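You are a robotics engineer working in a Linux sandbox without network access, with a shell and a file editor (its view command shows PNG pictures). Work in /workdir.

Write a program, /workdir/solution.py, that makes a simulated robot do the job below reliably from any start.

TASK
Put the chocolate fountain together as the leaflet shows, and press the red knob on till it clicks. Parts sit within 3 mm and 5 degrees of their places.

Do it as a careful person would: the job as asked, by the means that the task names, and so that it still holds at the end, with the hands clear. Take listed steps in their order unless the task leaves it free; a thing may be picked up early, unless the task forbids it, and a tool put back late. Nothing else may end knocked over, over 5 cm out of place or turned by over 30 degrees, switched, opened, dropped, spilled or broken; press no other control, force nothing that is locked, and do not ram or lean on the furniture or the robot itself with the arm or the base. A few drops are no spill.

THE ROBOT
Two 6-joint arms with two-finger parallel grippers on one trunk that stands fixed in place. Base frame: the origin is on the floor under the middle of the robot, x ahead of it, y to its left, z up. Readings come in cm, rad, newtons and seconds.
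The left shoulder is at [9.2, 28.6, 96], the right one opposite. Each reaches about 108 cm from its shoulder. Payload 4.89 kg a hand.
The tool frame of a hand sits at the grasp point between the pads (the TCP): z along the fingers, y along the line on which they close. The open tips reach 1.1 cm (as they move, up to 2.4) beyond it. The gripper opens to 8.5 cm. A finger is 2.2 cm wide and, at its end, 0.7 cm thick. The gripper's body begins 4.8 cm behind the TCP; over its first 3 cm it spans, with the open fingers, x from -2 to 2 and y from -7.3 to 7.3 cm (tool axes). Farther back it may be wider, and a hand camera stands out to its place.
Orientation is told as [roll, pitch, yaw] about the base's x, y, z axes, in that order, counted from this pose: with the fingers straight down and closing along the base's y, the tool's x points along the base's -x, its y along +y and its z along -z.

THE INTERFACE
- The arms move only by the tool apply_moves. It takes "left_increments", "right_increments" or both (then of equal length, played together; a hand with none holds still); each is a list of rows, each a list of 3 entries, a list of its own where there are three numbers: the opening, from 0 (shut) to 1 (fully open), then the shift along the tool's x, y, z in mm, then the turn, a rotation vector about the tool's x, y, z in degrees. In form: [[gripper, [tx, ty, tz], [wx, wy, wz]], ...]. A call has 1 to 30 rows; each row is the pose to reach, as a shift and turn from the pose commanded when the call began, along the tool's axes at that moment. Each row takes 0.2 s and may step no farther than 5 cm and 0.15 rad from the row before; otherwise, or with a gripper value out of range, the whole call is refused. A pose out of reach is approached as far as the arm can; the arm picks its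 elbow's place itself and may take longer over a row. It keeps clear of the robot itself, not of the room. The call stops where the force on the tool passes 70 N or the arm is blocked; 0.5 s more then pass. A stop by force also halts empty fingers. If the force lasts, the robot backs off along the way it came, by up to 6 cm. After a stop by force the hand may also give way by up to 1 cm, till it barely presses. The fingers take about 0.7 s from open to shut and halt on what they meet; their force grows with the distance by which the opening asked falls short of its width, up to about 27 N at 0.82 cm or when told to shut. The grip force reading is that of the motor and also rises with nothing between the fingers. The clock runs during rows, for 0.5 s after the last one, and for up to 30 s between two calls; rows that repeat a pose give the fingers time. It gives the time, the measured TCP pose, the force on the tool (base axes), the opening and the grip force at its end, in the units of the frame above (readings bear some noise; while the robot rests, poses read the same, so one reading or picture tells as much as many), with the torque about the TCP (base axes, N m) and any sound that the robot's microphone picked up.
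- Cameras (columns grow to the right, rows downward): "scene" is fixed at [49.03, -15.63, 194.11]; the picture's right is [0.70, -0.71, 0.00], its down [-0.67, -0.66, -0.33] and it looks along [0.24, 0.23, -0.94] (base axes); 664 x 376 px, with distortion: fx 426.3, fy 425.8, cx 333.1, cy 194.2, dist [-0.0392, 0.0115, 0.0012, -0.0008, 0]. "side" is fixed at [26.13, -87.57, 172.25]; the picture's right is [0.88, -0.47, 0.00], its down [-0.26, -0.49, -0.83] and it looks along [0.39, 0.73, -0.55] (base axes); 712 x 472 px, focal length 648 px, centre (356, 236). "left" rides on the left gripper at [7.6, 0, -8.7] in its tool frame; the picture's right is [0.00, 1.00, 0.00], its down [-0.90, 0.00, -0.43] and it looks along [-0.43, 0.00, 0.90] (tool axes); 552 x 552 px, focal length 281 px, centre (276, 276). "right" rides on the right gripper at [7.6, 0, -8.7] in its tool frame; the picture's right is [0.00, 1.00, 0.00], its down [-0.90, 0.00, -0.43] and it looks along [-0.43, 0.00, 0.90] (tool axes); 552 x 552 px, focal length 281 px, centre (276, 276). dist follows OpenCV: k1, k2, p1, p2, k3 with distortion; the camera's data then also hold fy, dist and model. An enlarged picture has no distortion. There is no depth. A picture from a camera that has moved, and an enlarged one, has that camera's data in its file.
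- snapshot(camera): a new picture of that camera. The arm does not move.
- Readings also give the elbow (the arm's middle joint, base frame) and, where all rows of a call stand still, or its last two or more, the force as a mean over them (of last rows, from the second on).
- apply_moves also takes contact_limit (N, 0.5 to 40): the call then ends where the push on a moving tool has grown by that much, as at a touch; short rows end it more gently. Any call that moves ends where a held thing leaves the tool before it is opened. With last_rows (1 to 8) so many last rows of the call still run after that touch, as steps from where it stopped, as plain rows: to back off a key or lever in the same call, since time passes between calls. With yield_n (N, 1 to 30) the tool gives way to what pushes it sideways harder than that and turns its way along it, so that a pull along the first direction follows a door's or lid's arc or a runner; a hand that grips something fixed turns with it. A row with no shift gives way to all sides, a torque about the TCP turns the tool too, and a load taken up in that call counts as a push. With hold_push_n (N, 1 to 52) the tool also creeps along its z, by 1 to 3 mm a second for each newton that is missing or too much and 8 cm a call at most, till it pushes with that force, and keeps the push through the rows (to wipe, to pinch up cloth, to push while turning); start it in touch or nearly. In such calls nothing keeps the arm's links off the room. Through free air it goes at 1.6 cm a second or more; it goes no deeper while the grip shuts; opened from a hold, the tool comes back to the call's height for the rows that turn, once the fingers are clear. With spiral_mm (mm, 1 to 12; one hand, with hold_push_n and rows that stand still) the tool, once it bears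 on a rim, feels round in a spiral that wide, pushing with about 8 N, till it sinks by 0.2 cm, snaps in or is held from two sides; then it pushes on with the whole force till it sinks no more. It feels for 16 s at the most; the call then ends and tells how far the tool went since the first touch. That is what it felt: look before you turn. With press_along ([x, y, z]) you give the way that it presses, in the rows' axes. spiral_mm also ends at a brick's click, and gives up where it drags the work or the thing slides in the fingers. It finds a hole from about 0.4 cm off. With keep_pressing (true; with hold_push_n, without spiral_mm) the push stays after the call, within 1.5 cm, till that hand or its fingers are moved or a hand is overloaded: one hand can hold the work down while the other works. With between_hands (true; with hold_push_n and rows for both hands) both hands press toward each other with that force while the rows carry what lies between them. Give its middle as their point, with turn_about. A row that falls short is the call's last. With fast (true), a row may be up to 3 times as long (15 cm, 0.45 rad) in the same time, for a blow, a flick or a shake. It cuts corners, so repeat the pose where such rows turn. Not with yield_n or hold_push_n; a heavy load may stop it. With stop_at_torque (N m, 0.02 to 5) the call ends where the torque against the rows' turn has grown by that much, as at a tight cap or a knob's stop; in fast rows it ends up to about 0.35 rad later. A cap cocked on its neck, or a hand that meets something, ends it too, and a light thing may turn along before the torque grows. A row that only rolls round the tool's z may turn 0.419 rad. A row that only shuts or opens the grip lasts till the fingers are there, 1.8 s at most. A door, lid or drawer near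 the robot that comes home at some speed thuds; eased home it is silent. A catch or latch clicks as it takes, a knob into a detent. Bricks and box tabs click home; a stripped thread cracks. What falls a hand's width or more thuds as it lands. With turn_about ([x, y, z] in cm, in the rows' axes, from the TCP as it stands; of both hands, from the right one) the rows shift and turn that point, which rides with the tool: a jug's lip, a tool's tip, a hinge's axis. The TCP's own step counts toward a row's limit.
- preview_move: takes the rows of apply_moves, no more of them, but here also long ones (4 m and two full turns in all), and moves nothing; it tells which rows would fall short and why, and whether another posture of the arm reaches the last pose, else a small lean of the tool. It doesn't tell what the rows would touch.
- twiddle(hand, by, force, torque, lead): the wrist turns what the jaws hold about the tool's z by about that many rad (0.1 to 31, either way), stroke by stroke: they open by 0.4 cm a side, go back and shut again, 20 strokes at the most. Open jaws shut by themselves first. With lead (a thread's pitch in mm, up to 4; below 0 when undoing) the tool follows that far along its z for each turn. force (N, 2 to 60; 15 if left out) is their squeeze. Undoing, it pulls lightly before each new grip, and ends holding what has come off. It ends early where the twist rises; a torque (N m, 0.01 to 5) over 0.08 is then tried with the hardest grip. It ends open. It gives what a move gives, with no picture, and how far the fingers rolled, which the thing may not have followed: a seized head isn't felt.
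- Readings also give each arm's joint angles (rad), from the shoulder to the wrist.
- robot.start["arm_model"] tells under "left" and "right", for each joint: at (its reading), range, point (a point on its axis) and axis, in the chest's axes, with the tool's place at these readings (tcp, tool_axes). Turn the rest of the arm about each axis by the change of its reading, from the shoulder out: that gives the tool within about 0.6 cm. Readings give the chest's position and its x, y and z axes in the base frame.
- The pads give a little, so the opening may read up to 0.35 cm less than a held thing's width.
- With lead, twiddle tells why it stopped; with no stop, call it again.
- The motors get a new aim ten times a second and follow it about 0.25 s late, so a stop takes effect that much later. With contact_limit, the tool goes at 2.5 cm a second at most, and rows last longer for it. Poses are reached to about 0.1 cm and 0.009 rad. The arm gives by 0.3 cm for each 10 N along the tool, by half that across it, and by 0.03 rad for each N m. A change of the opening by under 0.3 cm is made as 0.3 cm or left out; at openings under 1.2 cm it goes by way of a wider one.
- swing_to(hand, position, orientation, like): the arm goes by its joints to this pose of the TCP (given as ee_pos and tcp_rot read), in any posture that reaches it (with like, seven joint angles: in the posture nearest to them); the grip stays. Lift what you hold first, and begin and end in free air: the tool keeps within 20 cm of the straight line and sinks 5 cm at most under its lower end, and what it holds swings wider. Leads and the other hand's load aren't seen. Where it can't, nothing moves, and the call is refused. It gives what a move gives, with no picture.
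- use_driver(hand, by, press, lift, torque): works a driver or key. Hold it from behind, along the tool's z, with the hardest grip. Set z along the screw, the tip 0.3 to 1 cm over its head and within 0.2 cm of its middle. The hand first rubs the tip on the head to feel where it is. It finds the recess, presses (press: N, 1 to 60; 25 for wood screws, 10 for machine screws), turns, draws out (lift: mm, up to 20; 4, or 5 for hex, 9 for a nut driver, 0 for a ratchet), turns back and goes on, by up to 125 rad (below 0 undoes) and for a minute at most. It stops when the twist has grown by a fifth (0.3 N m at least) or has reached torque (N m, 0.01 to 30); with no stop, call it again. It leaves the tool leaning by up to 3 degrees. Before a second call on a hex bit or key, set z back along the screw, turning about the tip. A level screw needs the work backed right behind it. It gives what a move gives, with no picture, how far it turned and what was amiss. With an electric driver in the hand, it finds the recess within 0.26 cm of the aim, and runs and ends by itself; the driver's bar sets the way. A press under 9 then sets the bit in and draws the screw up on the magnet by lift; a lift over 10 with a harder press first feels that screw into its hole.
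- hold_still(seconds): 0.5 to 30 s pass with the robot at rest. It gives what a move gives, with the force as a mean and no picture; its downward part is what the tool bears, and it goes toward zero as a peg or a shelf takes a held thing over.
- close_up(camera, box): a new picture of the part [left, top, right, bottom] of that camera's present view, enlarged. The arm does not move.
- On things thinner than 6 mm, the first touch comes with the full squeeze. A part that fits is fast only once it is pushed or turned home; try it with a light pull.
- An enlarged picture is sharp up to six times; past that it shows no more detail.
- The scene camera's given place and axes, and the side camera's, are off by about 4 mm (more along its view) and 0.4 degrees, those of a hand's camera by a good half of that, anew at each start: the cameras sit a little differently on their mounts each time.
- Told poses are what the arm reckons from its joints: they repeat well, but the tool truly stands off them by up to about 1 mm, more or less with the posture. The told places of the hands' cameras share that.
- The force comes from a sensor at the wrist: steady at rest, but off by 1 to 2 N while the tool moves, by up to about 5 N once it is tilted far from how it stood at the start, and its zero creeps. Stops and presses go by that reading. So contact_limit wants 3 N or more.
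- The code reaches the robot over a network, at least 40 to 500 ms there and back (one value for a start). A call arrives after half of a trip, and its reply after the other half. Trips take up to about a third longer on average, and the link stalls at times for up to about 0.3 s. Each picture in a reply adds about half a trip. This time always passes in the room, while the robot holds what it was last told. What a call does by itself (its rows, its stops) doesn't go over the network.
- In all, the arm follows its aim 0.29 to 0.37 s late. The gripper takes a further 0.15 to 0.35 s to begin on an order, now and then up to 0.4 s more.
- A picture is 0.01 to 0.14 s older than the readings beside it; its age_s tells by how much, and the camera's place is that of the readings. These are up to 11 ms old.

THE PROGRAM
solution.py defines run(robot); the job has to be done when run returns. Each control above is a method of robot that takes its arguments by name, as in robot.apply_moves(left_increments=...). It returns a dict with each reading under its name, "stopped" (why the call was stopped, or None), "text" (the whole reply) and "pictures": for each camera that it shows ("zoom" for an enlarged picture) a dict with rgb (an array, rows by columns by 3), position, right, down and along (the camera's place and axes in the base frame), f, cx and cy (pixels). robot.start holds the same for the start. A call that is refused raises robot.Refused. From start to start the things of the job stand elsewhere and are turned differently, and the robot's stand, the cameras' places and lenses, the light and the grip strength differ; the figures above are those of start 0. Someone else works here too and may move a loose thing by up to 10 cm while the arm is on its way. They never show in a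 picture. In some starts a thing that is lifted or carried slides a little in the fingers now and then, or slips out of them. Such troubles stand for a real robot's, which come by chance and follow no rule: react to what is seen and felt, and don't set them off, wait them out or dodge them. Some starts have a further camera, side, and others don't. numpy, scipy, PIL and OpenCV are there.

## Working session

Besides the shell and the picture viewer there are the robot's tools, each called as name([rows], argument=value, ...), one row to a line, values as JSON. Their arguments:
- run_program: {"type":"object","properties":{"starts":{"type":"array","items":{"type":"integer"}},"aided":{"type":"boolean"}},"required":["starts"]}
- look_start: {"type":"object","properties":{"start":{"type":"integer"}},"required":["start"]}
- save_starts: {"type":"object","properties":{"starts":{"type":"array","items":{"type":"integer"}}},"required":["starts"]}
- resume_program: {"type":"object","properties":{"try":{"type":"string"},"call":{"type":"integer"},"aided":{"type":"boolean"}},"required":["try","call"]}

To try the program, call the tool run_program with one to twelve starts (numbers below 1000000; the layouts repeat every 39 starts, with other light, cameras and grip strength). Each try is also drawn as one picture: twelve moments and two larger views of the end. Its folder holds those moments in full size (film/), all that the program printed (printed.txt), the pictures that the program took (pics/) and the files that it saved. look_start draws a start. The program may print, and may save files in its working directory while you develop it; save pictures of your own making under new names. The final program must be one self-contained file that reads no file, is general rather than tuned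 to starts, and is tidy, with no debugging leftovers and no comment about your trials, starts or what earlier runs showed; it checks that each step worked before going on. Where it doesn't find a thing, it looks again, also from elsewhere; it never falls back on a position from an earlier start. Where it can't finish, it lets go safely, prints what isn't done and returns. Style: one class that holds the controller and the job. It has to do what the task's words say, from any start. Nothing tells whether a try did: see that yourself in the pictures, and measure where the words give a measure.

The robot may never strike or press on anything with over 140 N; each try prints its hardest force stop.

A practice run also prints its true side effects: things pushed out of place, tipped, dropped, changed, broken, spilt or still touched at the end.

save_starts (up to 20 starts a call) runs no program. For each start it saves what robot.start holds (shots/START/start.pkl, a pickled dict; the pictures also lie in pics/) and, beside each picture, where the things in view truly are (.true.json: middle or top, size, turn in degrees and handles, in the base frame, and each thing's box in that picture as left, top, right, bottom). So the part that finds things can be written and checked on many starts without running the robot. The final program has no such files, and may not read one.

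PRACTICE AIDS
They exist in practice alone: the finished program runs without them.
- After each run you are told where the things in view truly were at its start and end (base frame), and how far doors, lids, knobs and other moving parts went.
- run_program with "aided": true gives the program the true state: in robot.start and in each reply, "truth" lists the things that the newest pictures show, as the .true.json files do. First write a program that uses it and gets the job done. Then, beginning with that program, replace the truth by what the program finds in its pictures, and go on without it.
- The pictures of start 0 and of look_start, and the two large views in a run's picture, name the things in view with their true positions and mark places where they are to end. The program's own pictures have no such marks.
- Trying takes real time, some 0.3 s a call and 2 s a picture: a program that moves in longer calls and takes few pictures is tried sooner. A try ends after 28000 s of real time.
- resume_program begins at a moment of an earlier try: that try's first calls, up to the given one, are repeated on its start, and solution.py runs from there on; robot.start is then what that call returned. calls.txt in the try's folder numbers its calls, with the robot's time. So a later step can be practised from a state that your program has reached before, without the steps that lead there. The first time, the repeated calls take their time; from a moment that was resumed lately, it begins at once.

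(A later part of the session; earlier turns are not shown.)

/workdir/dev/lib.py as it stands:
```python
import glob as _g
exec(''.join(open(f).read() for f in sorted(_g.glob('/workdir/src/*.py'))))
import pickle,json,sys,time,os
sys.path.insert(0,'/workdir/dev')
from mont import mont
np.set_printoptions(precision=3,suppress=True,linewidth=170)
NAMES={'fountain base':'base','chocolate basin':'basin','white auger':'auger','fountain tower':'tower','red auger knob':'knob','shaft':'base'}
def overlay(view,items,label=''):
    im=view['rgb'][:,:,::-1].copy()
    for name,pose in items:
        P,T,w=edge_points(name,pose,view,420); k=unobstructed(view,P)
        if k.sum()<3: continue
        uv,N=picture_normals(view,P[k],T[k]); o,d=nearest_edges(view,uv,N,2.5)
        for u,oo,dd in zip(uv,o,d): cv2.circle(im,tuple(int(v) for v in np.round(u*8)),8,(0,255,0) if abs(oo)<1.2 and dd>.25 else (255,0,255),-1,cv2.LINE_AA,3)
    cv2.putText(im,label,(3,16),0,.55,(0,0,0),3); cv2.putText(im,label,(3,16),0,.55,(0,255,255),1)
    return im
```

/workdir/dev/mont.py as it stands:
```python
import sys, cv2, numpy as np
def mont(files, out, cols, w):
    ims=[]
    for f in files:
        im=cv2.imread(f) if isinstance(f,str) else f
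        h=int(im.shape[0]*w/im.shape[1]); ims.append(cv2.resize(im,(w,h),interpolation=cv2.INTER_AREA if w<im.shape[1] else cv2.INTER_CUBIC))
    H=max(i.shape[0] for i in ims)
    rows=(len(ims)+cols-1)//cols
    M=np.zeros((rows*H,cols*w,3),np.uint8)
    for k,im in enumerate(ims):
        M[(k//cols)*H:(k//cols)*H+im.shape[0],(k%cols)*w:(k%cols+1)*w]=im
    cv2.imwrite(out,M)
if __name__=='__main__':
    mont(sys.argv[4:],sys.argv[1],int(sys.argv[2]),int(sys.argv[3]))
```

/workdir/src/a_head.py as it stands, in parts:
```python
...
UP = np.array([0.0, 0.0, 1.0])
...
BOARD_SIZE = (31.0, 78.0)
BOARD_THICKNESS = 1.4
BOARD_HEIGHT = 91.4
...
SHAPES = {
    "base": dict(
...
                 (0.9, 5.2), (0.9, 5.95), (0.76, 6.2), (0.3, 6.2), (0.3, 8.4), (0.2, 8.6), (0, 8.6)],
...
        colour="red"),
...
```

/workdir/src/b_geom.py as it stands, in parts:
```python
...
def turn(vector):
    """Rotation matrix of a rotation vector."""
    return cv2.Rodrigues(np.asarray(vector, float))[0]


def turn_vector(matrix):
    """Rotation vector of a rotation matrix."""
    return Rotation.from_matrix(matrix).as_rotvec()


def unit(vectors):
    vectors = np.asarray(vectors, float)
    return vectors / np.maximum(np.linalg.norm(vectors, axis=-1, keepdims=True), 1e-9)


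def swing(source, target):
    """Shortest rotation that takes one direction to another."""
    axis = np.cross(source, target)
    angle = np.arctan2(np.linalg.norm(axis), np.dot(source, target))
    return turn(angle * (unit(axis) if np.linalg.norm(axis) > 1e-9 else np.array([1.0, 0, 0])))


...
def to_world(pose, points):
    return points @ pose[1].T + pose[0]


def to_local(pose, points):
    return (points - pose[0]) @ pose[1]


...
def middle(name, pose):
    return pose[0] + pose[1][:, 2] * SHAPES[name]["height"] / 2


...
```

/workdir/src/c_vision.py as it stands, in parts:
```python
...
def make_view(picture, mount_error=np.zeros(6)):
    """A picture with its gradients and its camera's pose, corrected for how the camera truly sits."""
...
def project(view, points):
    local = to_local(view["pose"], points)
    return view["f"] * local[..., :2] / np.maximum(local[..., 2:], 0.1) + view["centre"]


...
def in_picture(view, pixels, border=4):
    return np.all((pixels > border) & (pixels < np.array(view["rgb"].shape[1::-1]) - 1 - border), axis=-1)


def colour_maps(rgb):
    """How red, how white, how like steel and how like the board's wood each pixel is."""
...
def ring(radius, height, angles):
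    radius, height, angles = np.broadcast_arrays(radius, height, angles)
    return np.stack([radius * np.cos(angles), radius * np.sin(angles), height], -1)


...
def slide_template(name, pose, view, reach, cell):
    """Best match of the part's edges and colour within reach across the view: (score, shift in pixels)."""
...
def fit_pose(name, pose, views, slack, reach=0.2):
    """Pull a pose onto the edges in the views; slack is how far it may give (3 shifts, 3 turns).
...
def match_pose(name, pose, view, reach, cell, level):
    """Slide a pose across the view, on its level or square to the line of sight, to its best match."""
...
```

run_program(starts=[2,3,5,6,10,11,12,14], aided=true)

```text
start 2: the program ran to its end; ended at 23 s after 12 calls; force stops 0; side effects: none; picture: runs/008_start2/film.png
truly, at the start (base frame, cm): fountain base middle [65.2, -2.0, 95.7], turned -90.0 degrees; chocolate basin middle [70.5, 26.9, 92.8], turned 81.0 degrees; white auger middle [77.0, 11.5, 99.2], turned -90.0 degrees; fountain tower middle [80.0, -1.1, 97.9], turned 113.0 degrees; large tier middle [72.8, -30.2, 92.9], turned 96.0 degrees; medium tier middle [55.1, -16.4, 92.9], turned 171.0 degrees; small tier middle [75.1, -15.4, 92.9], turned -8.0 degrees; crown cup middle [55.2, -33.1, 92.6], turned -132.0 degrees; red auger knob middle [56.5, 28.6, 92.4], turned -141.0 degrees; pastry board middle [67.5, -2.0, 91.7], turned -90.0 degrees
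truly, at the end (base frame, cm): fountain base middle [65.2, -2.0, 95.7], turned -90.0 degrees; chocolate basin middle [70.5, 26.9, 92.8], turned 81.0 degrees; white auger middle [77.0, 11.5, 99.2], turned -90.0 degrees; fountain tower middle [80.0, -1.1, 97.9], turned 113.0 degrees; large tier middle [72.8, -30.2, 92.9], turned 96.0 degrees; medium tier middle [55.1, -16.4, 92.9], turned 171.0 degrees; small tier middle [75.1, -15.4, 92.9], turned -8.0 degrees; crown cup middle [55.2, -33.1, 92.6], turned -132.0 degrees; red auger knob middle [56.5, 28.6, 92.4], turned -141.0 degrees
7.3 [ 37.94  55.98 127.39] [ 38.01 -55.99 127.36]

start 3: the program ran to its end; ended at 27 s after 12 calls; force stops 0; side effects: none; picture: runs/008_start3/film.png
truly, at the start (base frame, cm): fountain base middle [62.7, 1.6, 95.7], turned -82.0 degrees; chocolate basin middle [70.6, 28.4, 92.8], turned -90.0 degrees; white auger middle [76.6, 14.9, 99.2], turned -90.0 degrees; fountain tower middle [62.0, 14.2, 97.9], turned -90.0 degrees; large tier middle [68.0, -35.8, 92.9], turned 151.0 degrees; medium tier middle [59.6, -13.6, 92.9], turned -90.0 degrees; small tier middle [71.1, -12.7, 92.9], turned 17.0 degrees; crown cup middle [50.5, -27.9, 92.2], turned -83.0 degrees; red auger knob middle [54.2, 29.0, 92.4], turned -95.0 degrees; pastry board middle [67.1, 1.4, 91.7], turned -90.0 degrees
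truly, at the end (base frame, cm): fountain base middle [62.7, 1.6, 95.7], turned -82.0 degrees; chocolate basin middle [70.6, 28.4, 92.8], turned -90.0 degrees; white auger middle [76.6, 14.9, 99.2], turned -90.0 degrees; fountain tower middle [62.0, 14.2, 97.9], turned -90.0 degrees; large tier middle [68.0, -35.8, 92.9], turned 151.0 degrees; medium tier middle [59.6, -13.6, 92.9], turned -90.0 degrees; small tier middle [71.1, -12.7, 92.9], turned 17.0 degrees; crown cup middle [50.5, -27.9, 92.2], turned -83.0 degrees; red auger knob middle [54.2, 29.0, 92.4], turned -95.0 degrees
7.7 [ 37.98  55.98 127.39] [ 37.97 -55.97 127.4 ]

start 5: the program ran to its end; ended at 24 s after 12 calls; force stops 0; side effects: none; picture: runs/008_start5/film.png
truly, at the start (base frame, cm): fountain base middle [71.9, 9.2, 95.7], turned 17.0 degrees; chocolate basin middle [81.0, 35.0, 92.8], turned -90.0 degrees; white auger middle [87.0, 21.5, 99.2], turned -90.0 degrees; fountain tower middle [67.5, 29.5, 97.9], turned 136.0 degrees; large tier middle [83.5, -21.0, 92.9], turned -90.0 degrees; medium tier middle [70.0, -7.0, 92.9], turned -90.0 degrees; small tier middle [87.9, -0.9, 92.9], turned 22.0 degrees; crown cup middle [62.4, -18.2, 92.6], turned -123.0 degrees; red auger knob middle [63.4, 43.4, 92.4], turned -42.0 degrees
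truly, at the end (base frame, cm): fountain base middle [71.9, 9.2, 95.7], turned 17.0 degrees; chocolate basin middle [81.0, 35.0, 92.8], turned -90.0 degrees; white auger middle [87.0, 21.5, 99.2], turned -90.0 degrees; fountain tower middle [67.5, 29.5, 97.9], turned 136.0 degrees; large tier middle [83.5, -21.0, 92.9], turned -90.0 degrees; medium tier middle [70.0, -7.0, 92.9], turned -90.0 degrees; small tier middle [87.9, -0.9, 92.9], turned 22.0 degrees; crown cup middle [62.4, -18.2, 92.6], turned -123.0 degrees; red auger knob middle [63.4, 43.4, 92.4], turned -42.0 degrees
7.2 [ 37.98  55.98 127.37] [ 37.97 -55.94 127.39]

start 6: the program ran to its end; ended at 22 s after 12 calls; force stops 0; side effects: none; picture: runs/008_start6/film.png
truly, at the start (base frame, cm): fountain base middle [53.3, 0.4, 95.7], turned -88.0 degrees; chocolate basin middle [66.0, 25.0, 92.8], turned -90.0 degrees; white auger middle [72.0, 11.5, 99.2], turned -90.0 degrees; fountain tower middle [51.6, 16.4, 97.9], turned 28.0 degrees; large tier middle [64.5, -41.3, 92.9], turned -157.0 degrees; medium tier middle [50.4, -15.3, 92.9], turned -169.0 degrees; small tier middle [68.5, 0.2, 92.9], turned 125.0 degrees; crown cup middle [49.1, -28.9, 92.6], turned 120.0 degrees; red auger knob middle [49.5, 29.5, 92.4], turned 78.0 degrees; pastry board middle [62.5, -2.0, 91.7], turned -90.0 degrees
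truly, at the end (base frame, cm): fountain base middle [53.3, 0.4, 95.7], turned -88.0 degrees; chocolate basin middle [66.0, 25.0, 92.8], turned -90.0 degrees; white auger middle [72.0, 11.5, 99.2], turned -90.0 degrees; fountain tower middle [51.6, 16.4, 97.9], turned 28.0 degrees; large tier middle [64.5, -41.3, 92.9], turned -157.0 degrees; medium tier middle [50.4, -15.3, 92.9], turned -169.0 degrees; small tier middle [68.5, 0.2, 92.9], turned 125.0 degrees; crown cup middle [49.1, -28.9, 92.6], turned 120.0 degrees; red auger knob middle [49.5, 29.5, 92.4], turned 78.0 degrees
6.9 [ 38.06  56.03 127.33] [ 38.03 -56.01 127.41]

start 10: the program ran to its end; ended at 27 s after 13 calls; force stops 0; side effects: none; picture: runs/008_start10/film.png
truly, at the start (base frame, cm): fountain base middle [65.2, 13.0, 95.7], turned -90.0 degrees; chocolate basin middle [68.6, 46.4, 92.8], turned 36.0 degrees; white auger middle [77.0, 26.5, 99.2], turned -90.0 degrees; fountain tower middle [66.7, 26.2, 97.9], turned -102.0 degrees; large tier middle [73.5, -16.0, 92.9], turned -90.0 degrees; medium tier middle [60.0, -2.0, 92.9], turned -90.0 degrees; small tier middle [71.6, -2.4, 92.9], turned -66.0 degrees; crown cup middle [56.6, -12.5, 92.6], turned 86.0 degrees; red auger knob middle [53.5, 46.4, 92.4], turned -169.0 degrees; pastry board middle [67.5, 13.0, 91.7], turned -90.0 degrees
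truly, at the end (base frame, cm): fountain base middle [65.2, 13.0, 95.7], turned -90.0 degrees; chocolate basin middle [68.6, 46.4, 92.8], turned 36.0 degrees; white auger middle [77.0, 26.5, 99.2], turned -90.0 degrees; fountain tower middle [66.7, 26.2, 97.9], turned -102.0 degrees; large tier middle [73.5, -16.0, 92.9], turned -90.0 degrees; medium tier middle [60.0, -2.0, 92.9], turned -90.0 degrees; small tier middle [71.6, -2.4, 92.9], turned -66.0 degrees; crown cup middle [56.6, -12.5, 92.6], turned 86.0 degrees; red auger knob middle [53.5, 46.4, 92.4], turned -169.0 degrees
6.9 [ 37.99  55.94 127.39] [ 37.99 -56.03 127.35]

start 11: the program ran to its end; ended at 23 s after 12 calls; force stops 0; side effects: none; picture: runs/008_start11/film.png
truly, at the start (base frame, cm): fountain base middle [78.0, -0.1, 95.7], turned -2.0 degrees; chocolate basin middle [81.0, 25.0, 92.8], turned -90.0 degrees; white auger middle [87.0, 11.5, 99.2], turned -90.0 degrees; fountain tower middle [74.2, 12.8, 97.9], turned -5.0 degrees; large tier middle [85.8, -31.6, 92.9], turned -173.0 degrees; medium tier middle [70.0, -17.0, 92.9], turned -90.0 degrees; small tier middle [84.7, -14.8, 92.9], turned 11.0 degrees; crown cup middle [69.6, -33.4, 92.6], turned -150.0 degrees; red auger knob middle [64.6, 27.5, 92.4], turned 155.0 degrees; pastry board middle [77.5, -2.0, 91.7], turned -90.0 degrees
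truly, at the end (base frame, cm): fountain base middle [78.0, -0.1, 95.7], turned -2.0 degrees; chocolate basin middle [81.0, 25.0, 92.8], turned -90.0 degrees; white auger middle [87.0, 11.5, 99.2], turned -90.0 degrees; fountain tower middle [74.2, 12.8, 97.9], turned -5.0 degrees; large tier middle [85.8, -31.6, 92.9], turned -173.0 degrees; medium tier middle [70.0, -17.0, 92.9], turned -90.0 degrees; small tier middle [84.7, -14.8, 92.9], turned 11.0 degrees; crown cup middle [69.6, -33.4, 92.6], turned -150.0 degrees; red auger knob middle [64.6, 27.5, 92.4], turned 155.0 degrees
7.4 [ 38.01  55.98 127.39] [ 37.99 -55.99 127.36]

start 12: the program ran to its end; ended at 26 s after 12 calls; force stops 0; side effects: none; picture: runs/008_start12/film.png
truly, at the start (base frame, cm): fountain base middle [67.2, 11.2, 95.7], turned 88.0 degrees; chocolate basin middle [71.0, 35.0, 92.8], turned -90.0 degrees; white auger middle [77.0, 21.5, 99.2], turned -90.0 degrees; fountain tower middle [58.1, 23.2, 97.9], turned -157.0 degrees; large tier middle [73.5, -21.0, 92.9], turned -90.0 degrees; medium tier middle [64.9, -6.4, 92.9], turned 85.0 degrees; small tier middle [78.3, -3.0, 92.9], turned 69.0 degrees; crown cup middle [55.7, -17.8, 92.6], turned -49.0 degrees; red auger knob middle [52.9, 37.6, 92.4], turned -13.0 degrees; pastry board middle [67.5, 8.0, 91.7], turned -90.0 degrees
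truly, at the end (base frame, cm): fountain base middle [67.2, 11.2, 95.7], turned 88.0 degrees; chocolate basin middle [71.0, 35.0, 92.8], turned -90.0 degrees; white auger middle [77.0, 21.5, 99.2], turned -90.0 degrees; fountain tower middle [58.1, 23.2, 97.9], turned -157.0 degrees; large tier middle [73.5, -21.0, 92.9], turned -90.0 degrees; medium tier middle [64.9, -6.4, 92.9], turned 85.0 degrees; small tier middle [78.3, -3.0, 92.9], turned 69.0 degrees; crown cup middle [55.7, -17.8, 92.6], turned -49.0 degrees; red auger knob middle [52.9, 37.6, 92.4], turned -13.0 degrees
7.6 [ 38.01  55.98 127.37] [ 37.99 -55.99 127.38]

start 14: the program ran to its end; ended at 23 s after 12 calls; force stops 0; side effects: none; picture: runs/008_start14/film.png
truly, at the start (base frame, cm): fountain base middle [70.2, 8.0, 95.7], turned -90.0 degrees; chocolate basin middle [72.1, 35.5, 92.8], turned 4.0 degrees; white auger middle [82.0, 21.5, 99.2], turned -90.0 degrees; fountain tower middle [67.7, 23.0, 97.9], turned -91.0 degrees; large tier middle [77.5, -27.3, 92.9], turned -176.0 degrees; medium tier middle [61.8, -8.4, 92.9], turned 62.0 degrees; small tier middle [80.5, -8.0, 92.9], turned -90.0 degrees; crown cup middle [55.9, -21.4, 92.1], turned 38.0 degrees; red auger knob middle [55.9, 33.1, 91.0], turned -94.0 degrees; pastry board middle [72.5, 8.0, 91.7], turned -90.0 degrees
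truly, at the end (base frame, cm): fountain base middle [70.2, 8.0, 95.7], turned -90.0 degrees; chocolate basin middle [72.1, 35.5, 92.8], turned 4.0 degrees; white auger middle [82.0, 21.5, 99.2], turned -90.0 degrees; fountain tower middle [67.7, 23.0, 97.9], turned -91.0 degrees; large tier middle [77.5, -27.3, 92.9], turned -176.0 degrees; medium tier middle [61.8, -8.4, 92.9], turned 62.0 degrees; small tier middle [80.5, -8.0, 92.9], turned -90.0 degrees; crown cup middle [55.9, -21.4, 92.1], turned 38.0 degrees; red auger knob middle [55.9, 33.1, 91.0], turned -94.0 degrees
6.8 [ 38.    55.99 127.4 ] [ 38.   -55.92 127.45]
```

```bash
cd /workdir; cat > src/c_z_survey.py <<'EOF'
# ---------------------------------------------------------------- finding things

def find_board(views):
    """Pose of the middle of the board's top (x points away from the robot), or None."""
    step, best = 0.25, (0.45, None)
    inner, outer = ((np.array(BOARD_SIZE[::-1]) + 2 * margin) / step for margin in (0, 3))
    inner, outer = (tuple(int(v) // 2 * 2 + 1 for v in size) for size in (inner, outer))
    grid = np.stack(np.meshgrid(np.arange(25, 115, step), np.arange(-75, 75, step), [0], indexing="ij"), -1)[:, :, 0]
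    woods = [colour_maps(cv2.blur(view["rgb"], (3, 3)))["wood"] for view in views]
    for yaw in np.radians([0, 1, -1, 2, -2, 4, -4, 6, -6, 9, -9, 12, -12]):
        points = to_world((UP * BOARD_HEIGHT, turn(yaw * UP)), grid)
        wood, seen = np.zeros((2,) + grid.shape[:2], np.float32)
        for view, mask in zip(views, woods):
            pixels = project(view, points).astype(np.float32)
            wood += cv2.remap(mask, pixels, None, cv2.INTER_LINEAR) * in_picture(view, pixels, 0)
            seen += in_picture(view, pixels, 0)
        vote = np.where(seen > 0, wood / np.maximum(seen, 1) - 0.3, 0).astype(np.float32)
        within, around = (cv2.boxFilter(vote, -1, size, normalize=False, borderType=cv2.BORDER_CONSTANT)
                          for size in (inner, outer))
        score = (2 * within - around) / np.prod(inner) - 0.01 * bool(yaw)
        if score.max() > best[0]:
            best = score.max(), (points[np.unravel_index(score.argmax(), score.shape)], turn(yaw * UP))
    return best[1]


def resting_pose(name, axis, point, floor, spin=0.0):
    """The part with its axis along a direction, its middle over a point, and touching a level floor."""
    shape, axes = SHAPES[name], swing(UP, unit(axis)) @ turn(spin * UP)
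    corners = np.array(shape["outline"], float)
    if "flight" in shape:
        corners = np.vstack([corners, [(shape["radius"], 2), (shape["radius"], 11)]])
    lowest = np.min(corners[:, 1] * axes[2, 2] - corners[:, 0] * np.hypot(axes[0, 2], axes[1, 2]))
    foot = point - axes[:, 2] * shape["height"] / 2
    return np.array([foot[0], foot[1], floor - lowest]), axes


def ways_to_rest(name, point, board, upright):
    """Poses in which a part may be found over a point: standing, or else tipped, lying or upside down."""
    beyond = np.abs(to_local(board, point)[:2]) - np.array(BOARD_SIZE) / 2
    floors = [board[0][2]] * bool(beyond.max() < 5) + [board[0][2] - BOARD_THICKNESS] * bool(beyond.max() > -5)
    spins = np.arange(6) * np.pi / 3 if name == "auger" else [0]
    if upright:
        return [resting_pose(name, UP, point, floors[0], spin) for spin in spins]
    leans = {"auger": [90], "tower": [89], "knob": [87], "crown cup": [15, 31, 112]}.get(name, [8, 16, 28])
    headings = {"auger": 48, "tower": 24, "knob": 12}.get(name, 8)
    poses = [resting_pose(name, -UP, point, floors[0]), resting_pose(name, UP, point, floors[-1])]
    for angle, heading, spin in itertools.product(np.radians(leans), np.arange(headings) * 2 * np.pi / headings, spins[::2]):
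        if angle > 1 or len(floors) == 2 or beyond.max() > 0:
            axis = ring(np.sin(angle), np.cos(angle), heading)
            poses.append(resting_pose(name, axis, point, floors[0] if angle > 1 else floors[-1], spin))
    return poses


def near_board(board, point):
    local = to_local(board, point)
    return -BOARD_SIZE[0] / 2 - 7 < local[0] < BOARD_SIZE[0] / 2 + 1.5 and abs(local[1]) < BOARD_SIZE[1] / 2 + 13


def find_part(name, views, board, upright):
    """Where the part may be on or beside the board: (share of matched edges, pose), best first."""
    trials = []
    for x, y in itertools.product((-16, -4, 8, 14), np.arange(-48, 49, 12)):
        point = to_world(board, np.array([x, y, 0]))
        offsets = [np.abs(project(view, point) / view["rgb"].shape[1::-1] - 0.5).max() for view in views]
        if min(offsets) < 0.6:
            view = views[int(np.argmin(offsets))]
            for pose in ways_to_rest(name, point, board, upright):
                trials.append((*match_pose(name, pose, view, 8, 0.17, True), view))
    found = []
    for _, pose, view in sorted(trials, key=lambda trial: -trial[0])[:5 if upright and name != "auger" else 14]:
        score, pose = match_pose(name, pose, view, 1, 0.1, True)
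        give = 0.003 if upright else 0.08
        pose, matched, in_sight = fit_pose(name, pose, [view], (0.3, 0.3, 0.4, give, give, give + (name == "auger")))
        if near_board(board, middle(name, pose)) and in_sight > 0.4:
            found.append((np.sqrt(matched * slide_template(name, pose, view, 0.1, 0.1)[0]), pose))
    return sorted(found, key=lambda item: -item[0])


EOF
cat > dev/t3.py <<'EOF'
exec(open('/workdir/dev/lib.py').read())
for f in sorted(_g.glob('runs/*/survey.pkl')):
    out,T,c=pickle.load(open(f,'rb')); T={NAMES.get(k,k):v for k,v in T.items()}
    for key in ('scene','hand'):
        t=time.time()
        V=[make_view(p) for p in out[key]]; b=find_board([make_view(out['full'])] if key=='scene' else V)
        s=f'{f[9:17]} {key} board '+(f'{(b[0]-c)[:2].round(1)} {np.degrees(turn_vector(b[1])[2]):.0f}' if b else 'None')
        b=b or (c,np.eye(3))
        for n in SHAPES:
            F=find_part(n,V,b,True)
            e=[np.linalg.norm(middle(n,p)[:2]-T[n]['centre'][:2]) for q,p in F]
            good=max([q for (q,p),d in zip(F,e) if d<1.8],default=0); bad=max([q for (q,p),d in zip(F,e) if d>=1.8],default=0)
            s+=f' {n[:3]} {good*100:.0f}/{bad*100:.0f}'+('!' if bad>=good else '')+('t' if T[n]['tilt'] else '')
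        print(s,'%.0fs'%(time.time()-t),flush=True)
EOF
python3 dev/t3.py
```

```text
start10/ scene board [1.2 0. ] 0 bas 51/17 bas 69/21 aug 41/29 tow 49/26 lar 60/37 med 60/41 sma 57/48 cro 64/45 kno 63/20 16s
start10/ hand board [-0.2 -0.2] 0 bas 47/10 bas 68/0 aug 36/21 tow 54/22 lar 54/44 med 68/43 sma 56/45 cro 61/29 kno 67/22 15s
start11/ scene board [-0.5 -0.8] 0 bas 43/18 bas 61/0 aug 47/27 tow 46/28 lar 54/36 med 51/35 sma 53/36 cro 59/45 kno 68/21 11s
start11/ hand board [ 0.  -0.2] 0 bas 49/12 bas 64/0 aug 40/19 tow 56/29 lar 56/39 med 63/42 sma 52/40 cro 61/39 kno 69/21 11s
start12/ scene board [-0.5  0. ] 0 bas 55/14 bas 69/19 aug 48/25 tow 42/25 lar 55/40 med 59/43 sma 52/45 cro 61/48 kno 52/23 9s
start12/ hand board [0. 0.] 0 bas 53/11 bas 72/0 aug 0/16! tow 57/20 lar 53/36 med 59/47 sma 61/44 cro 56/53 kno 64/17 12s
start14/ scene board [-0.8  0.8] 0 bas 48/18 bas 64/22 aug 37/32 tow 49/32 lar 58/38 med 58/42 sma 53/45 cro 46/46!t kno 39/25t 11s
start14/ hand board [-0.1  0. ] 1 bas 47/12 bas 63/0 aug 0/23! tow 53/27 lar 56/38 med 62/34 sma 50/39 cro 42/48!t kno 38/20t 11s
start2/s scene board [1.  0.5] 0 bas 54/12 bas 73/0 aug 48/24 tow 47/34 lar 64/39 med 67/42 sma 61/47 cro 70/43 kno 60/23 11s
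start2/s hand board [-0.2 -0.2] 0 bas 48/16 bas 57/0 aug 37/24 tow 47/30 lar 56/36 med 0/43! sma 46/40 cro 66/41 kno 65/12 11s
start3/s scene board [-0.6 -0.7] 0 bas 53/11 bas 67/21 aug 45/28 tow 44/26 lar 64/38 med 64/50 sma 56/49 cro 39/45!t kno 60/22 11s
start3/s hand board [-0.1 -0.2] 0 bas 44/12 bas 64/20 aug 0/16! tow 58/23 lar 56/38 med 59/41 sma 49/40 cro 36/47!t kno 66/22 11s
start5/s scene board [-0.8  0.2] 0 bas 40/12 bas 59/0 aug 46/28 tow 46/22 lar 52/38 med 50/35 sma 49/35 cro 56/40 kno 61/24 9s
start5/s hand board [-0.2 -0.2] 0 bas 42/11 bas 57/0 aug 36/23 tow 46/26 lar 55/36 med 60/47 sma 45/37 cro 65/40 kno 65/16 12s
start6/s scene board [-0.5 -0.2] 0 bas 49/16 bas 61/0 aug 46/24 tow 48/29 lar 46/33t med 58/55 sma 54/45 cro 61/46 kno 65/24 11s
start6/s hand board [0. 0.] 0 bas 49/8 bas 60/0 aug 0/20! tow 55/26 lar 40/38t med 60/43 sma 47/42 cro 62/33 kno 65/19 12s
```

```bash
cd /workdir && ls -la . src dev runs && wc -l src/*.py && cat src/a_head.py src/b_geom.py
```

```text
.:
total 76
drwxr-xr-x  9 agent agent  4096 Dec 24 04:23 .
drwxr-xr-x 22 root  root   4096 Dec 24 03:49 ..
drwxr-xr-x  2 agent agent  4096 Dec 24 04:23 __pycache__
drwxr-xr-x  2 agent agent  4096 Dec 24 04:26 dev
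drwxr-xr-x  2 agent agent  4096 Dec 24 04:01 pics
drwxr-xr-x 16 agent agent  4096 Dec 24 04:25 runs
drwxr-xr-x 22 agent agent  4096 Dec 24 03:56 shots
-rw-r--r--  1 agent agent 38518 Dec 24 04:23 solution.py
drwxr-xr-x  2 agent agent  4096 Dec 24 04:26 src
drwxr-xr-x  3 agent agent  4096 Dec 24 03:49 start0

dev:
total 61716
drwxr-xr-x 2 agent agent     4096 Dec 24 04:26 .
drwxr-xr-x 9 agent agent     4096 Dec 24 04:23 ..
-rw-r--r-- 1 agent agent     2723 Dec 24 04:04 base.py
-rw-r--r-- 1 agent agent     1736 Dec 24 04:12 cal.pkl
-rw-r--r-- 1 agent agent     3651 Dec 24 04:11 cal.py
-rw-r--r-- 1 agent agent      800 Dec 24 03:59 e1.py
-rw-r--r-- 1 agent agent     1506 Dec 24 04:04 e2.py
-rw-r--r-- 1 agent agent      599 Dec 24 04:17 e3.py
-rw-r--r-- 1 agent agent      871 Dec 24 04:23 e4.py
-rw-r--r-- 1 agent agent 63110534 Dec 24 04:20 fits.pkl
-rw-r--r-- 1 agent agent      920 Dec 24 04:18 grid.py
-rw-r--r-- 1 agent agent     2251 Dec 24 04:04 kin.py
-rw-r--r-- 1 agent agent      936 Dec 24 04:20 lib.py
-rw-r--r-- 1 agent agent      503 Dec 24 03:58 ls.py
-rwxr-xr-x 1 agent agent      159 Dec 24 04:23 mk.sh
-rw-r--r-- 1 agent agent      620 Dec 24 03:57 mont.py
-rw-r--r-- 1 agent agent      401 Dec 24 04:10 prof.py
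-rw-r--r-- 1 agent agent     2825 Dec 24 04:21 refine.py
-rw-r--r-- 1 agent agent     1600 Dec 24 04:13 rz.py
-rw-r--r-- 1 agent agent      319 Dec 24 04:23 t1.py
-rw-r--r-- 1 agent agent     1070 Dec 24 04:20 t2.py
-rw-r--r-- 1 agent agent      913 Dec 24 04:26 t3.py

runs:
total 64
drwxr-xr-x 16 agent agent 4096 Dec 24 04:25 .
drwxr-xr-x  9 agent agent 4096 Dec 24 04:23 ..
drwxr-xr-x  4 agent agent 4096 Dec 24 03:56 002_start0
drwxr-xr-x  4 agent agent 4096 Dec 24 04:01 003_start16
drwxr-xr-x  4 agent agent 4096 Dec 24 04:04 004_start19
drwxr-xr-x  4 agent agent 4096 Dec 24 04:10 005_start19
drwxr-xr-x  4 agent agent 4096 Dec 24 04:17 006_start16
drwxr-xr-x  4 agent agent 4096 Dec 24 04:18 007_start16
drwxr-xr-x  4 agent agent 4096 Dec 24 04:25 008_start10
drwxr-xr-x  4 agent agent 4096 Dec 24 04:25 008_start11
drwxr-xr-x  4 agent agent 4096 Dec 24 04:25 008_start12
drwxr-xr-x  4 agent agent 4096 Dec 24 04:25 008_start14
drwxr-xr-x  4 agent agent 4096 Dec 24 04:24 008_start2
drwxr-xr-x  4 agent agent 4096 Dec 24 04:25 008_start3
drwxr-xr-x  4 agent agent 4096 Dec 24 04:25 008_start5
drwxr-xr-x  4 agent agent 4096 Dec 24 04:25 008_start6

src:
total 64
drwxr-xr-x 2 agent agent  4096 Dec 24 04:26 .
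drwxr-xr-x 9 agent agent  4096 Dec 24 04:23 ..
-rw-r--r-- 1 agent agent  3518 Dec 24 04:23 a_head.py
-rw-r--r-- 1 agent agent  4628 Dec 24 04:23 b_geom.py
-rw-r--r-- 1 agent agent 14796 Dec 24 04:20 c_vision.py
-rw-r--r-- 1 agent agent  4699 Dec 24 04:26 c_z_survey.py
-rw-r--r-- 1 agent agent  5383 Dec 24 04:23 d_arm.py
-rw-r--r-- 1 agent agent  9321 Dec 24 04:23 e_class.py
   77 src/a_head.py
  117 src/b_geom.py
  267 src/c_vision.py
   78 src/c_z_survey.py
   91 src/d_arm.py
  187 src/e_class.py
  817 total
"""Assemble the chocolate fountain as its leaflet shows.

Every part is a body of revolution. It is found by matching the edges of its
known profile in the pictures, carried on paths that are checked against a
model of the worktop, lined up with the fountain by the camera of the hand
that holds it, and lowered by touch. Lengths are in cm, angles in rad unless
a name or a comment says otherwise. A pose is a pair (position, rotation); a
part's pose is the middle of its foot, with z along its axis.
"""
import itertools

import cv2
import numpy as np
from scipy import ndimage
from scipy.spatial.transform import Rotation

UP = np.array([0.0, 0.0, 1.0])
FINGERS_DOWN = np.diag([-1.0, 1.0, -1.0])
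HANDS = ("left", "right")
FULL_OPENING = 8.5
BOARD_SIZE = (31.0, 78.0)
BOARD_THICKNESS = 1.4
BOARD_HEIGHT = 91.4
CELL = 0.04


def tier_shape(bore, skirt):
    """A collar of the given bore on a skirt of the given radius."""
    wall = bore + 0.32
    return dict(
        outline=[(skirt - 0.3, 0), (skirt, 0), (skirt - 0.15, 0.4), (skirt - 0.5, 0.85),
                 (wall + 0.08, 1.78), (wall, 1.9), (wall, 3), (bore, 3), (bore, 1.5),
                 (skirt - 0.65, 0.55)],
        rims=[(bore, 3, 2), (wall, 3, 2), (bore, 1.5, 1), (skirt, 0, 0.7), (skirt - 0.3, 0, 0.5)],
        colour="steel")


# outline: (radius, height) corners, anticlockwise; rims: (radius, height, weight) of sharp edges.
SHAPES = {
    "base": dict(
        outline=[(0, 0), (6.5, 0), (6.5, 0.4), (7, 0.4), (7, 2.4), (6.6, 3.8), (6, 5), (5.7, 5.2),
                 (0.9, 5.2), (0.9, 5.95), (0.76, 6.2), (0.3, 6.2), (0.3, 8.4), (0.2, 8.6), (0, 8.6)],
        rims=[(7, 0.4, 0.5), (0.76, 6.2, 4), (0.9, 5.2, 2), (0.2, 8.6, 4)],
        colour="red"),
    "basin": dict(
        outline=[(0.94, 0), (5.5, 0), (8.44, 2.83), (7.93, 2.84), (5.3, 0.3), (2.84, 0.3), (2.84, 2.5),
                 (2.62, 2.55), (2.44, 2.3), (2.44, 0.3), (0.94, 0.3)],
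        rims=[(8.44, 2.83, 1), (7.93, 2.84, 1), (0.94, 0.3, 3), (2.83, 2.49, 1)],
        colour="steel"),
    "auger": dict(
        outline=[(0.34, 0), (0.65, 0), (0.65, 2.4), (0.5, 2.4), (0.5, 12.65), (0.63, 12.65), (0.63, 14.5),
                 (0.55, 14.6), (0.3, 14.6), (0.3, 15.45), (0.2, 15.6), (0, 15.6), (0, 2.4), (0.34, 2.4)],
        rims=[(0.65, 0, 3), (0.63, 12.65, 1), (0.55, 14.6, 2), (0.2, 15.6, 2)],
        flight=dict(radius=1.3, start=0.6, pitch=2.28, turns=5, thickness=0.16),
        colour="white"),
    "tower": dict(
        outline=[(1.44, 0), (2.4, 0), (2.4, 4.13), (2.2, 4.13), (2.2, 7.13), (2, 7.13), (2, 10.02), (1.8, 10.02),
                 (1.8, 13), (1.44, 13)],
        rims=[(1.44, 13, 2), (1.8, 12.95, 2), (2, 10.02, 1), (1.8, 10.02, 1), (2.2, 7.13, 1), (2, 7.13, 1),
              (2.4, 4.13, 1), (2.2, 4.13, 1), (2.4, 0, 1), (1.44, 0, 0.5)],
        colour="steel"),
    "large tier": tier_shape(2.24, 6.2),
    "medium tier": tier_shape(2.04, 5.0),
    "small tier": tier_shape(1.84, 3.9),
    "crown cup": dict(
        outline=[(1.84, 0), (2.2, 0), (2.2, 1), (2.74, 1.4), (2.8, 1.6), (2.8, 2.4), (2.6, 2.4), (2.55, 1.65),
                 (1.44, 1.2), (1.44, 1), (1.84, 1)],
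        rims=[(2.8, 2.4, 2), (2.6, 2.4, 2), (1.44, 1.2, 2), (1.44, 1, 0.5), (2.2, 0, 0.7), (1.84, 0, 0.7)],
        colour="steel"),
    "knob": dict(
        outline=[(0.32, 0), (0.9, 0), (0.9, 0.95), (0.85, 1), (1, 1.25), (1, 1.7), (0.6, 1.97), (0, 2), (0, 1),
                 (0.32, 1)],
        rims=[(1, 1.7, 2), (0.9, 0, 1), (0.32, 0, 1)],
        colour="red"),
}


# ---------------------------------------------------------------- geometry

def turn(vector):
    """Rotation matrix of a rotation vector."""
    return cv2.Rodrigues(np.asarray(vector, float))[0]


def turn_vector(matrix):
    """Rotation vector of a rotation matrix."""
    return Rotation.from_matrix(matrix).as_rotvec()


def unit(vectors):
    vectors = np.asarray(vectors, float)
    return vectors / np.maximum(np.linalg.norm(vectors, axis=-1, keepdims=True), 1e-9)


def swing(source, target):
    """Shortest rotation that takes one direction to another."""
    axis = np.cross(source, target)
    angle = np.arctan2(np.linalg.norm(axis), np.dot(source, target))
    return turn(angle * (unit(axis) if np.linalg.norm(axis) > 1e-9 else np.array([1.0, 0, 0])))


def lean(pose):
    """Angle in degrees between a part's axis and the vertical."""
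    return np.degrees(np.arccos(np.clip(pose[1][2, 2], -1, 1)))


def chain(outer, inner):
    return outer[0] + outer[1] @ inner[0], outer[1] @ inner[1]


def inverse(pose):
    return -pose[1].T @ pose[0], pose[1].T


def shifted(pose, offset):
    return pose[0] + offset, pose[1]


def to_world(pose, points):
    return points @ pose[1].T + pose[0]


def to_local(pose, points):
    return (points - pose[0]) @ pose[1]


def tool_axes(yaw, tilt):
    """Fingers down, tilted (degrees; above 0 the camera's side rises), then turned about the vertical."""
    return turn(np.radians(yaw) * UP) @ turn([0, np.radians(tilt), 0]) @ FINGERS_DOWN


def distance_table(outline):
    """Signed distance to an outline on a grid of (height, radius) with a margin of 2 cm."""
    corners = np.array(outline, float)
    width, height = np.ceil((corners.max(0) + (2, 4)) / CELL).astype(int)
    inside = np.zeros((height, width), np.uint8)
    cv2.fillPoly(inside, [np.round((corners + (0, 2)) / CELL * 16).astype(np.int32)], 1, shift=4)
    cells = ndimage.distance_transform_edt(1 - inside) - np.maximum(ndimage.distance_transform_edt(inside) - 1, 0)
    return cells * CELL


def prepare_shape(shape):
    """Add sizes and distance tables; "hull" also covers what the outline leaves out."""
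    shape["radius"], shape["height"] = np.max(shape["outline"], axis=0)
    shape["solid"] = shape["hull"] = distance_table(shape["outline"])
    flight = shape.get("flight")
    if flight:
        low, high = flight["start"], flight["start"] + flight["turns"] * flight["pitch"]
        shape["radius"] = flight["radius"]
        shape["hull"] = distance_table(shape["outline"][:2] + [(0.65, low), (shape["radius"], low),
                                       (shape["radius"], high), (0.5, high)] + shape["outline"][4:])
    shape["span"] = np.hypot(shape["radius"], shape["height"] / 2)


for _shape in SHAPES.values():
    prepare_shape(_shape)


def table_distance(table, points):
    """Signed distance of points, given in a part's frame, to its surface."""
    col, row = np.hypot(points[..., 0], points[..., 1]) / CELL, (points[..., 2] + 2) / CELL
    near_col, near_row = np.minimum(col, table.shape[1] - 1), np.clip(row, 0, table.shape[0] - 1)
    inner = table[(near_row + 0.5).astype(int), (near_col + 0.5).astype(int)]
    return inner + CELL * np.hypot(col - near_col, row - near_row)


def middle(name, pose):
    return pose[0] + pose[1][:, 2] * SHAPES[name]["height"] / 2


def tip_reach(opening):
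    """How far the fingertips stand beyond the TCP."""
    return np.interp(opening, [0, 2, 3.5, 5.1, 7, 8.5], [2.4, 2.4, 2.3, 2.05, 1.6, 1.1])


def hand_spheres(opening):
    """Rows (x, y, z, radius) that cover the hand, in the tool frame."""
    half, tip = opening / 2, tip_reach(opening)
    side = [(x, half + 0.35, tip - z, 0.37) for x in (-0.8, -0.27, 0.27, 0.8) for z in np.linspace(0.3, 3.5, 7)]
    side += [(x, half + 0.9, tip - z, 0.5) for x in (-0.5, 0.5) for z in (1.1, 1.9, 2.7, 3.5)]
    for share in np.linspace(0, 1, 7):
        y, z = np.array([half + 1, tip - 4.1]) * (1 - share) + np.array([1.27, -7.9]) * share
        side += [(x, y, z, 0.7) for x in (-1.3, 0, 1.3)]
    for share in np.linspace(0, 1, 4):
        y, z = np.array([half + 2.4, tip - 4.8]) * (1 - share) + np.array([6.2, tip - 9.2]) * share
        side += [(x, y, z, 1.0) for x in (-0.6, 0.6)]
    side += [(x, y, z, 1.1) for x in (-0.9, 0.9) for y, z in ((0.6, -5.8), (1.8, -6), (3.3, -8.2))]
    side += [(-4.4, 0.8, z, 1.3) for z in (-9, -11)]
    side = np.array(side)
    centre = [(0, 0, z, 4.0) for z in (-11.5, -14, -16.5, -19, -21.5)]
    centre += [(0, 0, -24.5, 5.0), (8.1, 0, -9.8, 1.9), (5.8, 0, -11.3, 1.0)]
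    return np.vstack([side, side * (1, -1, 1, 1), centre])
```

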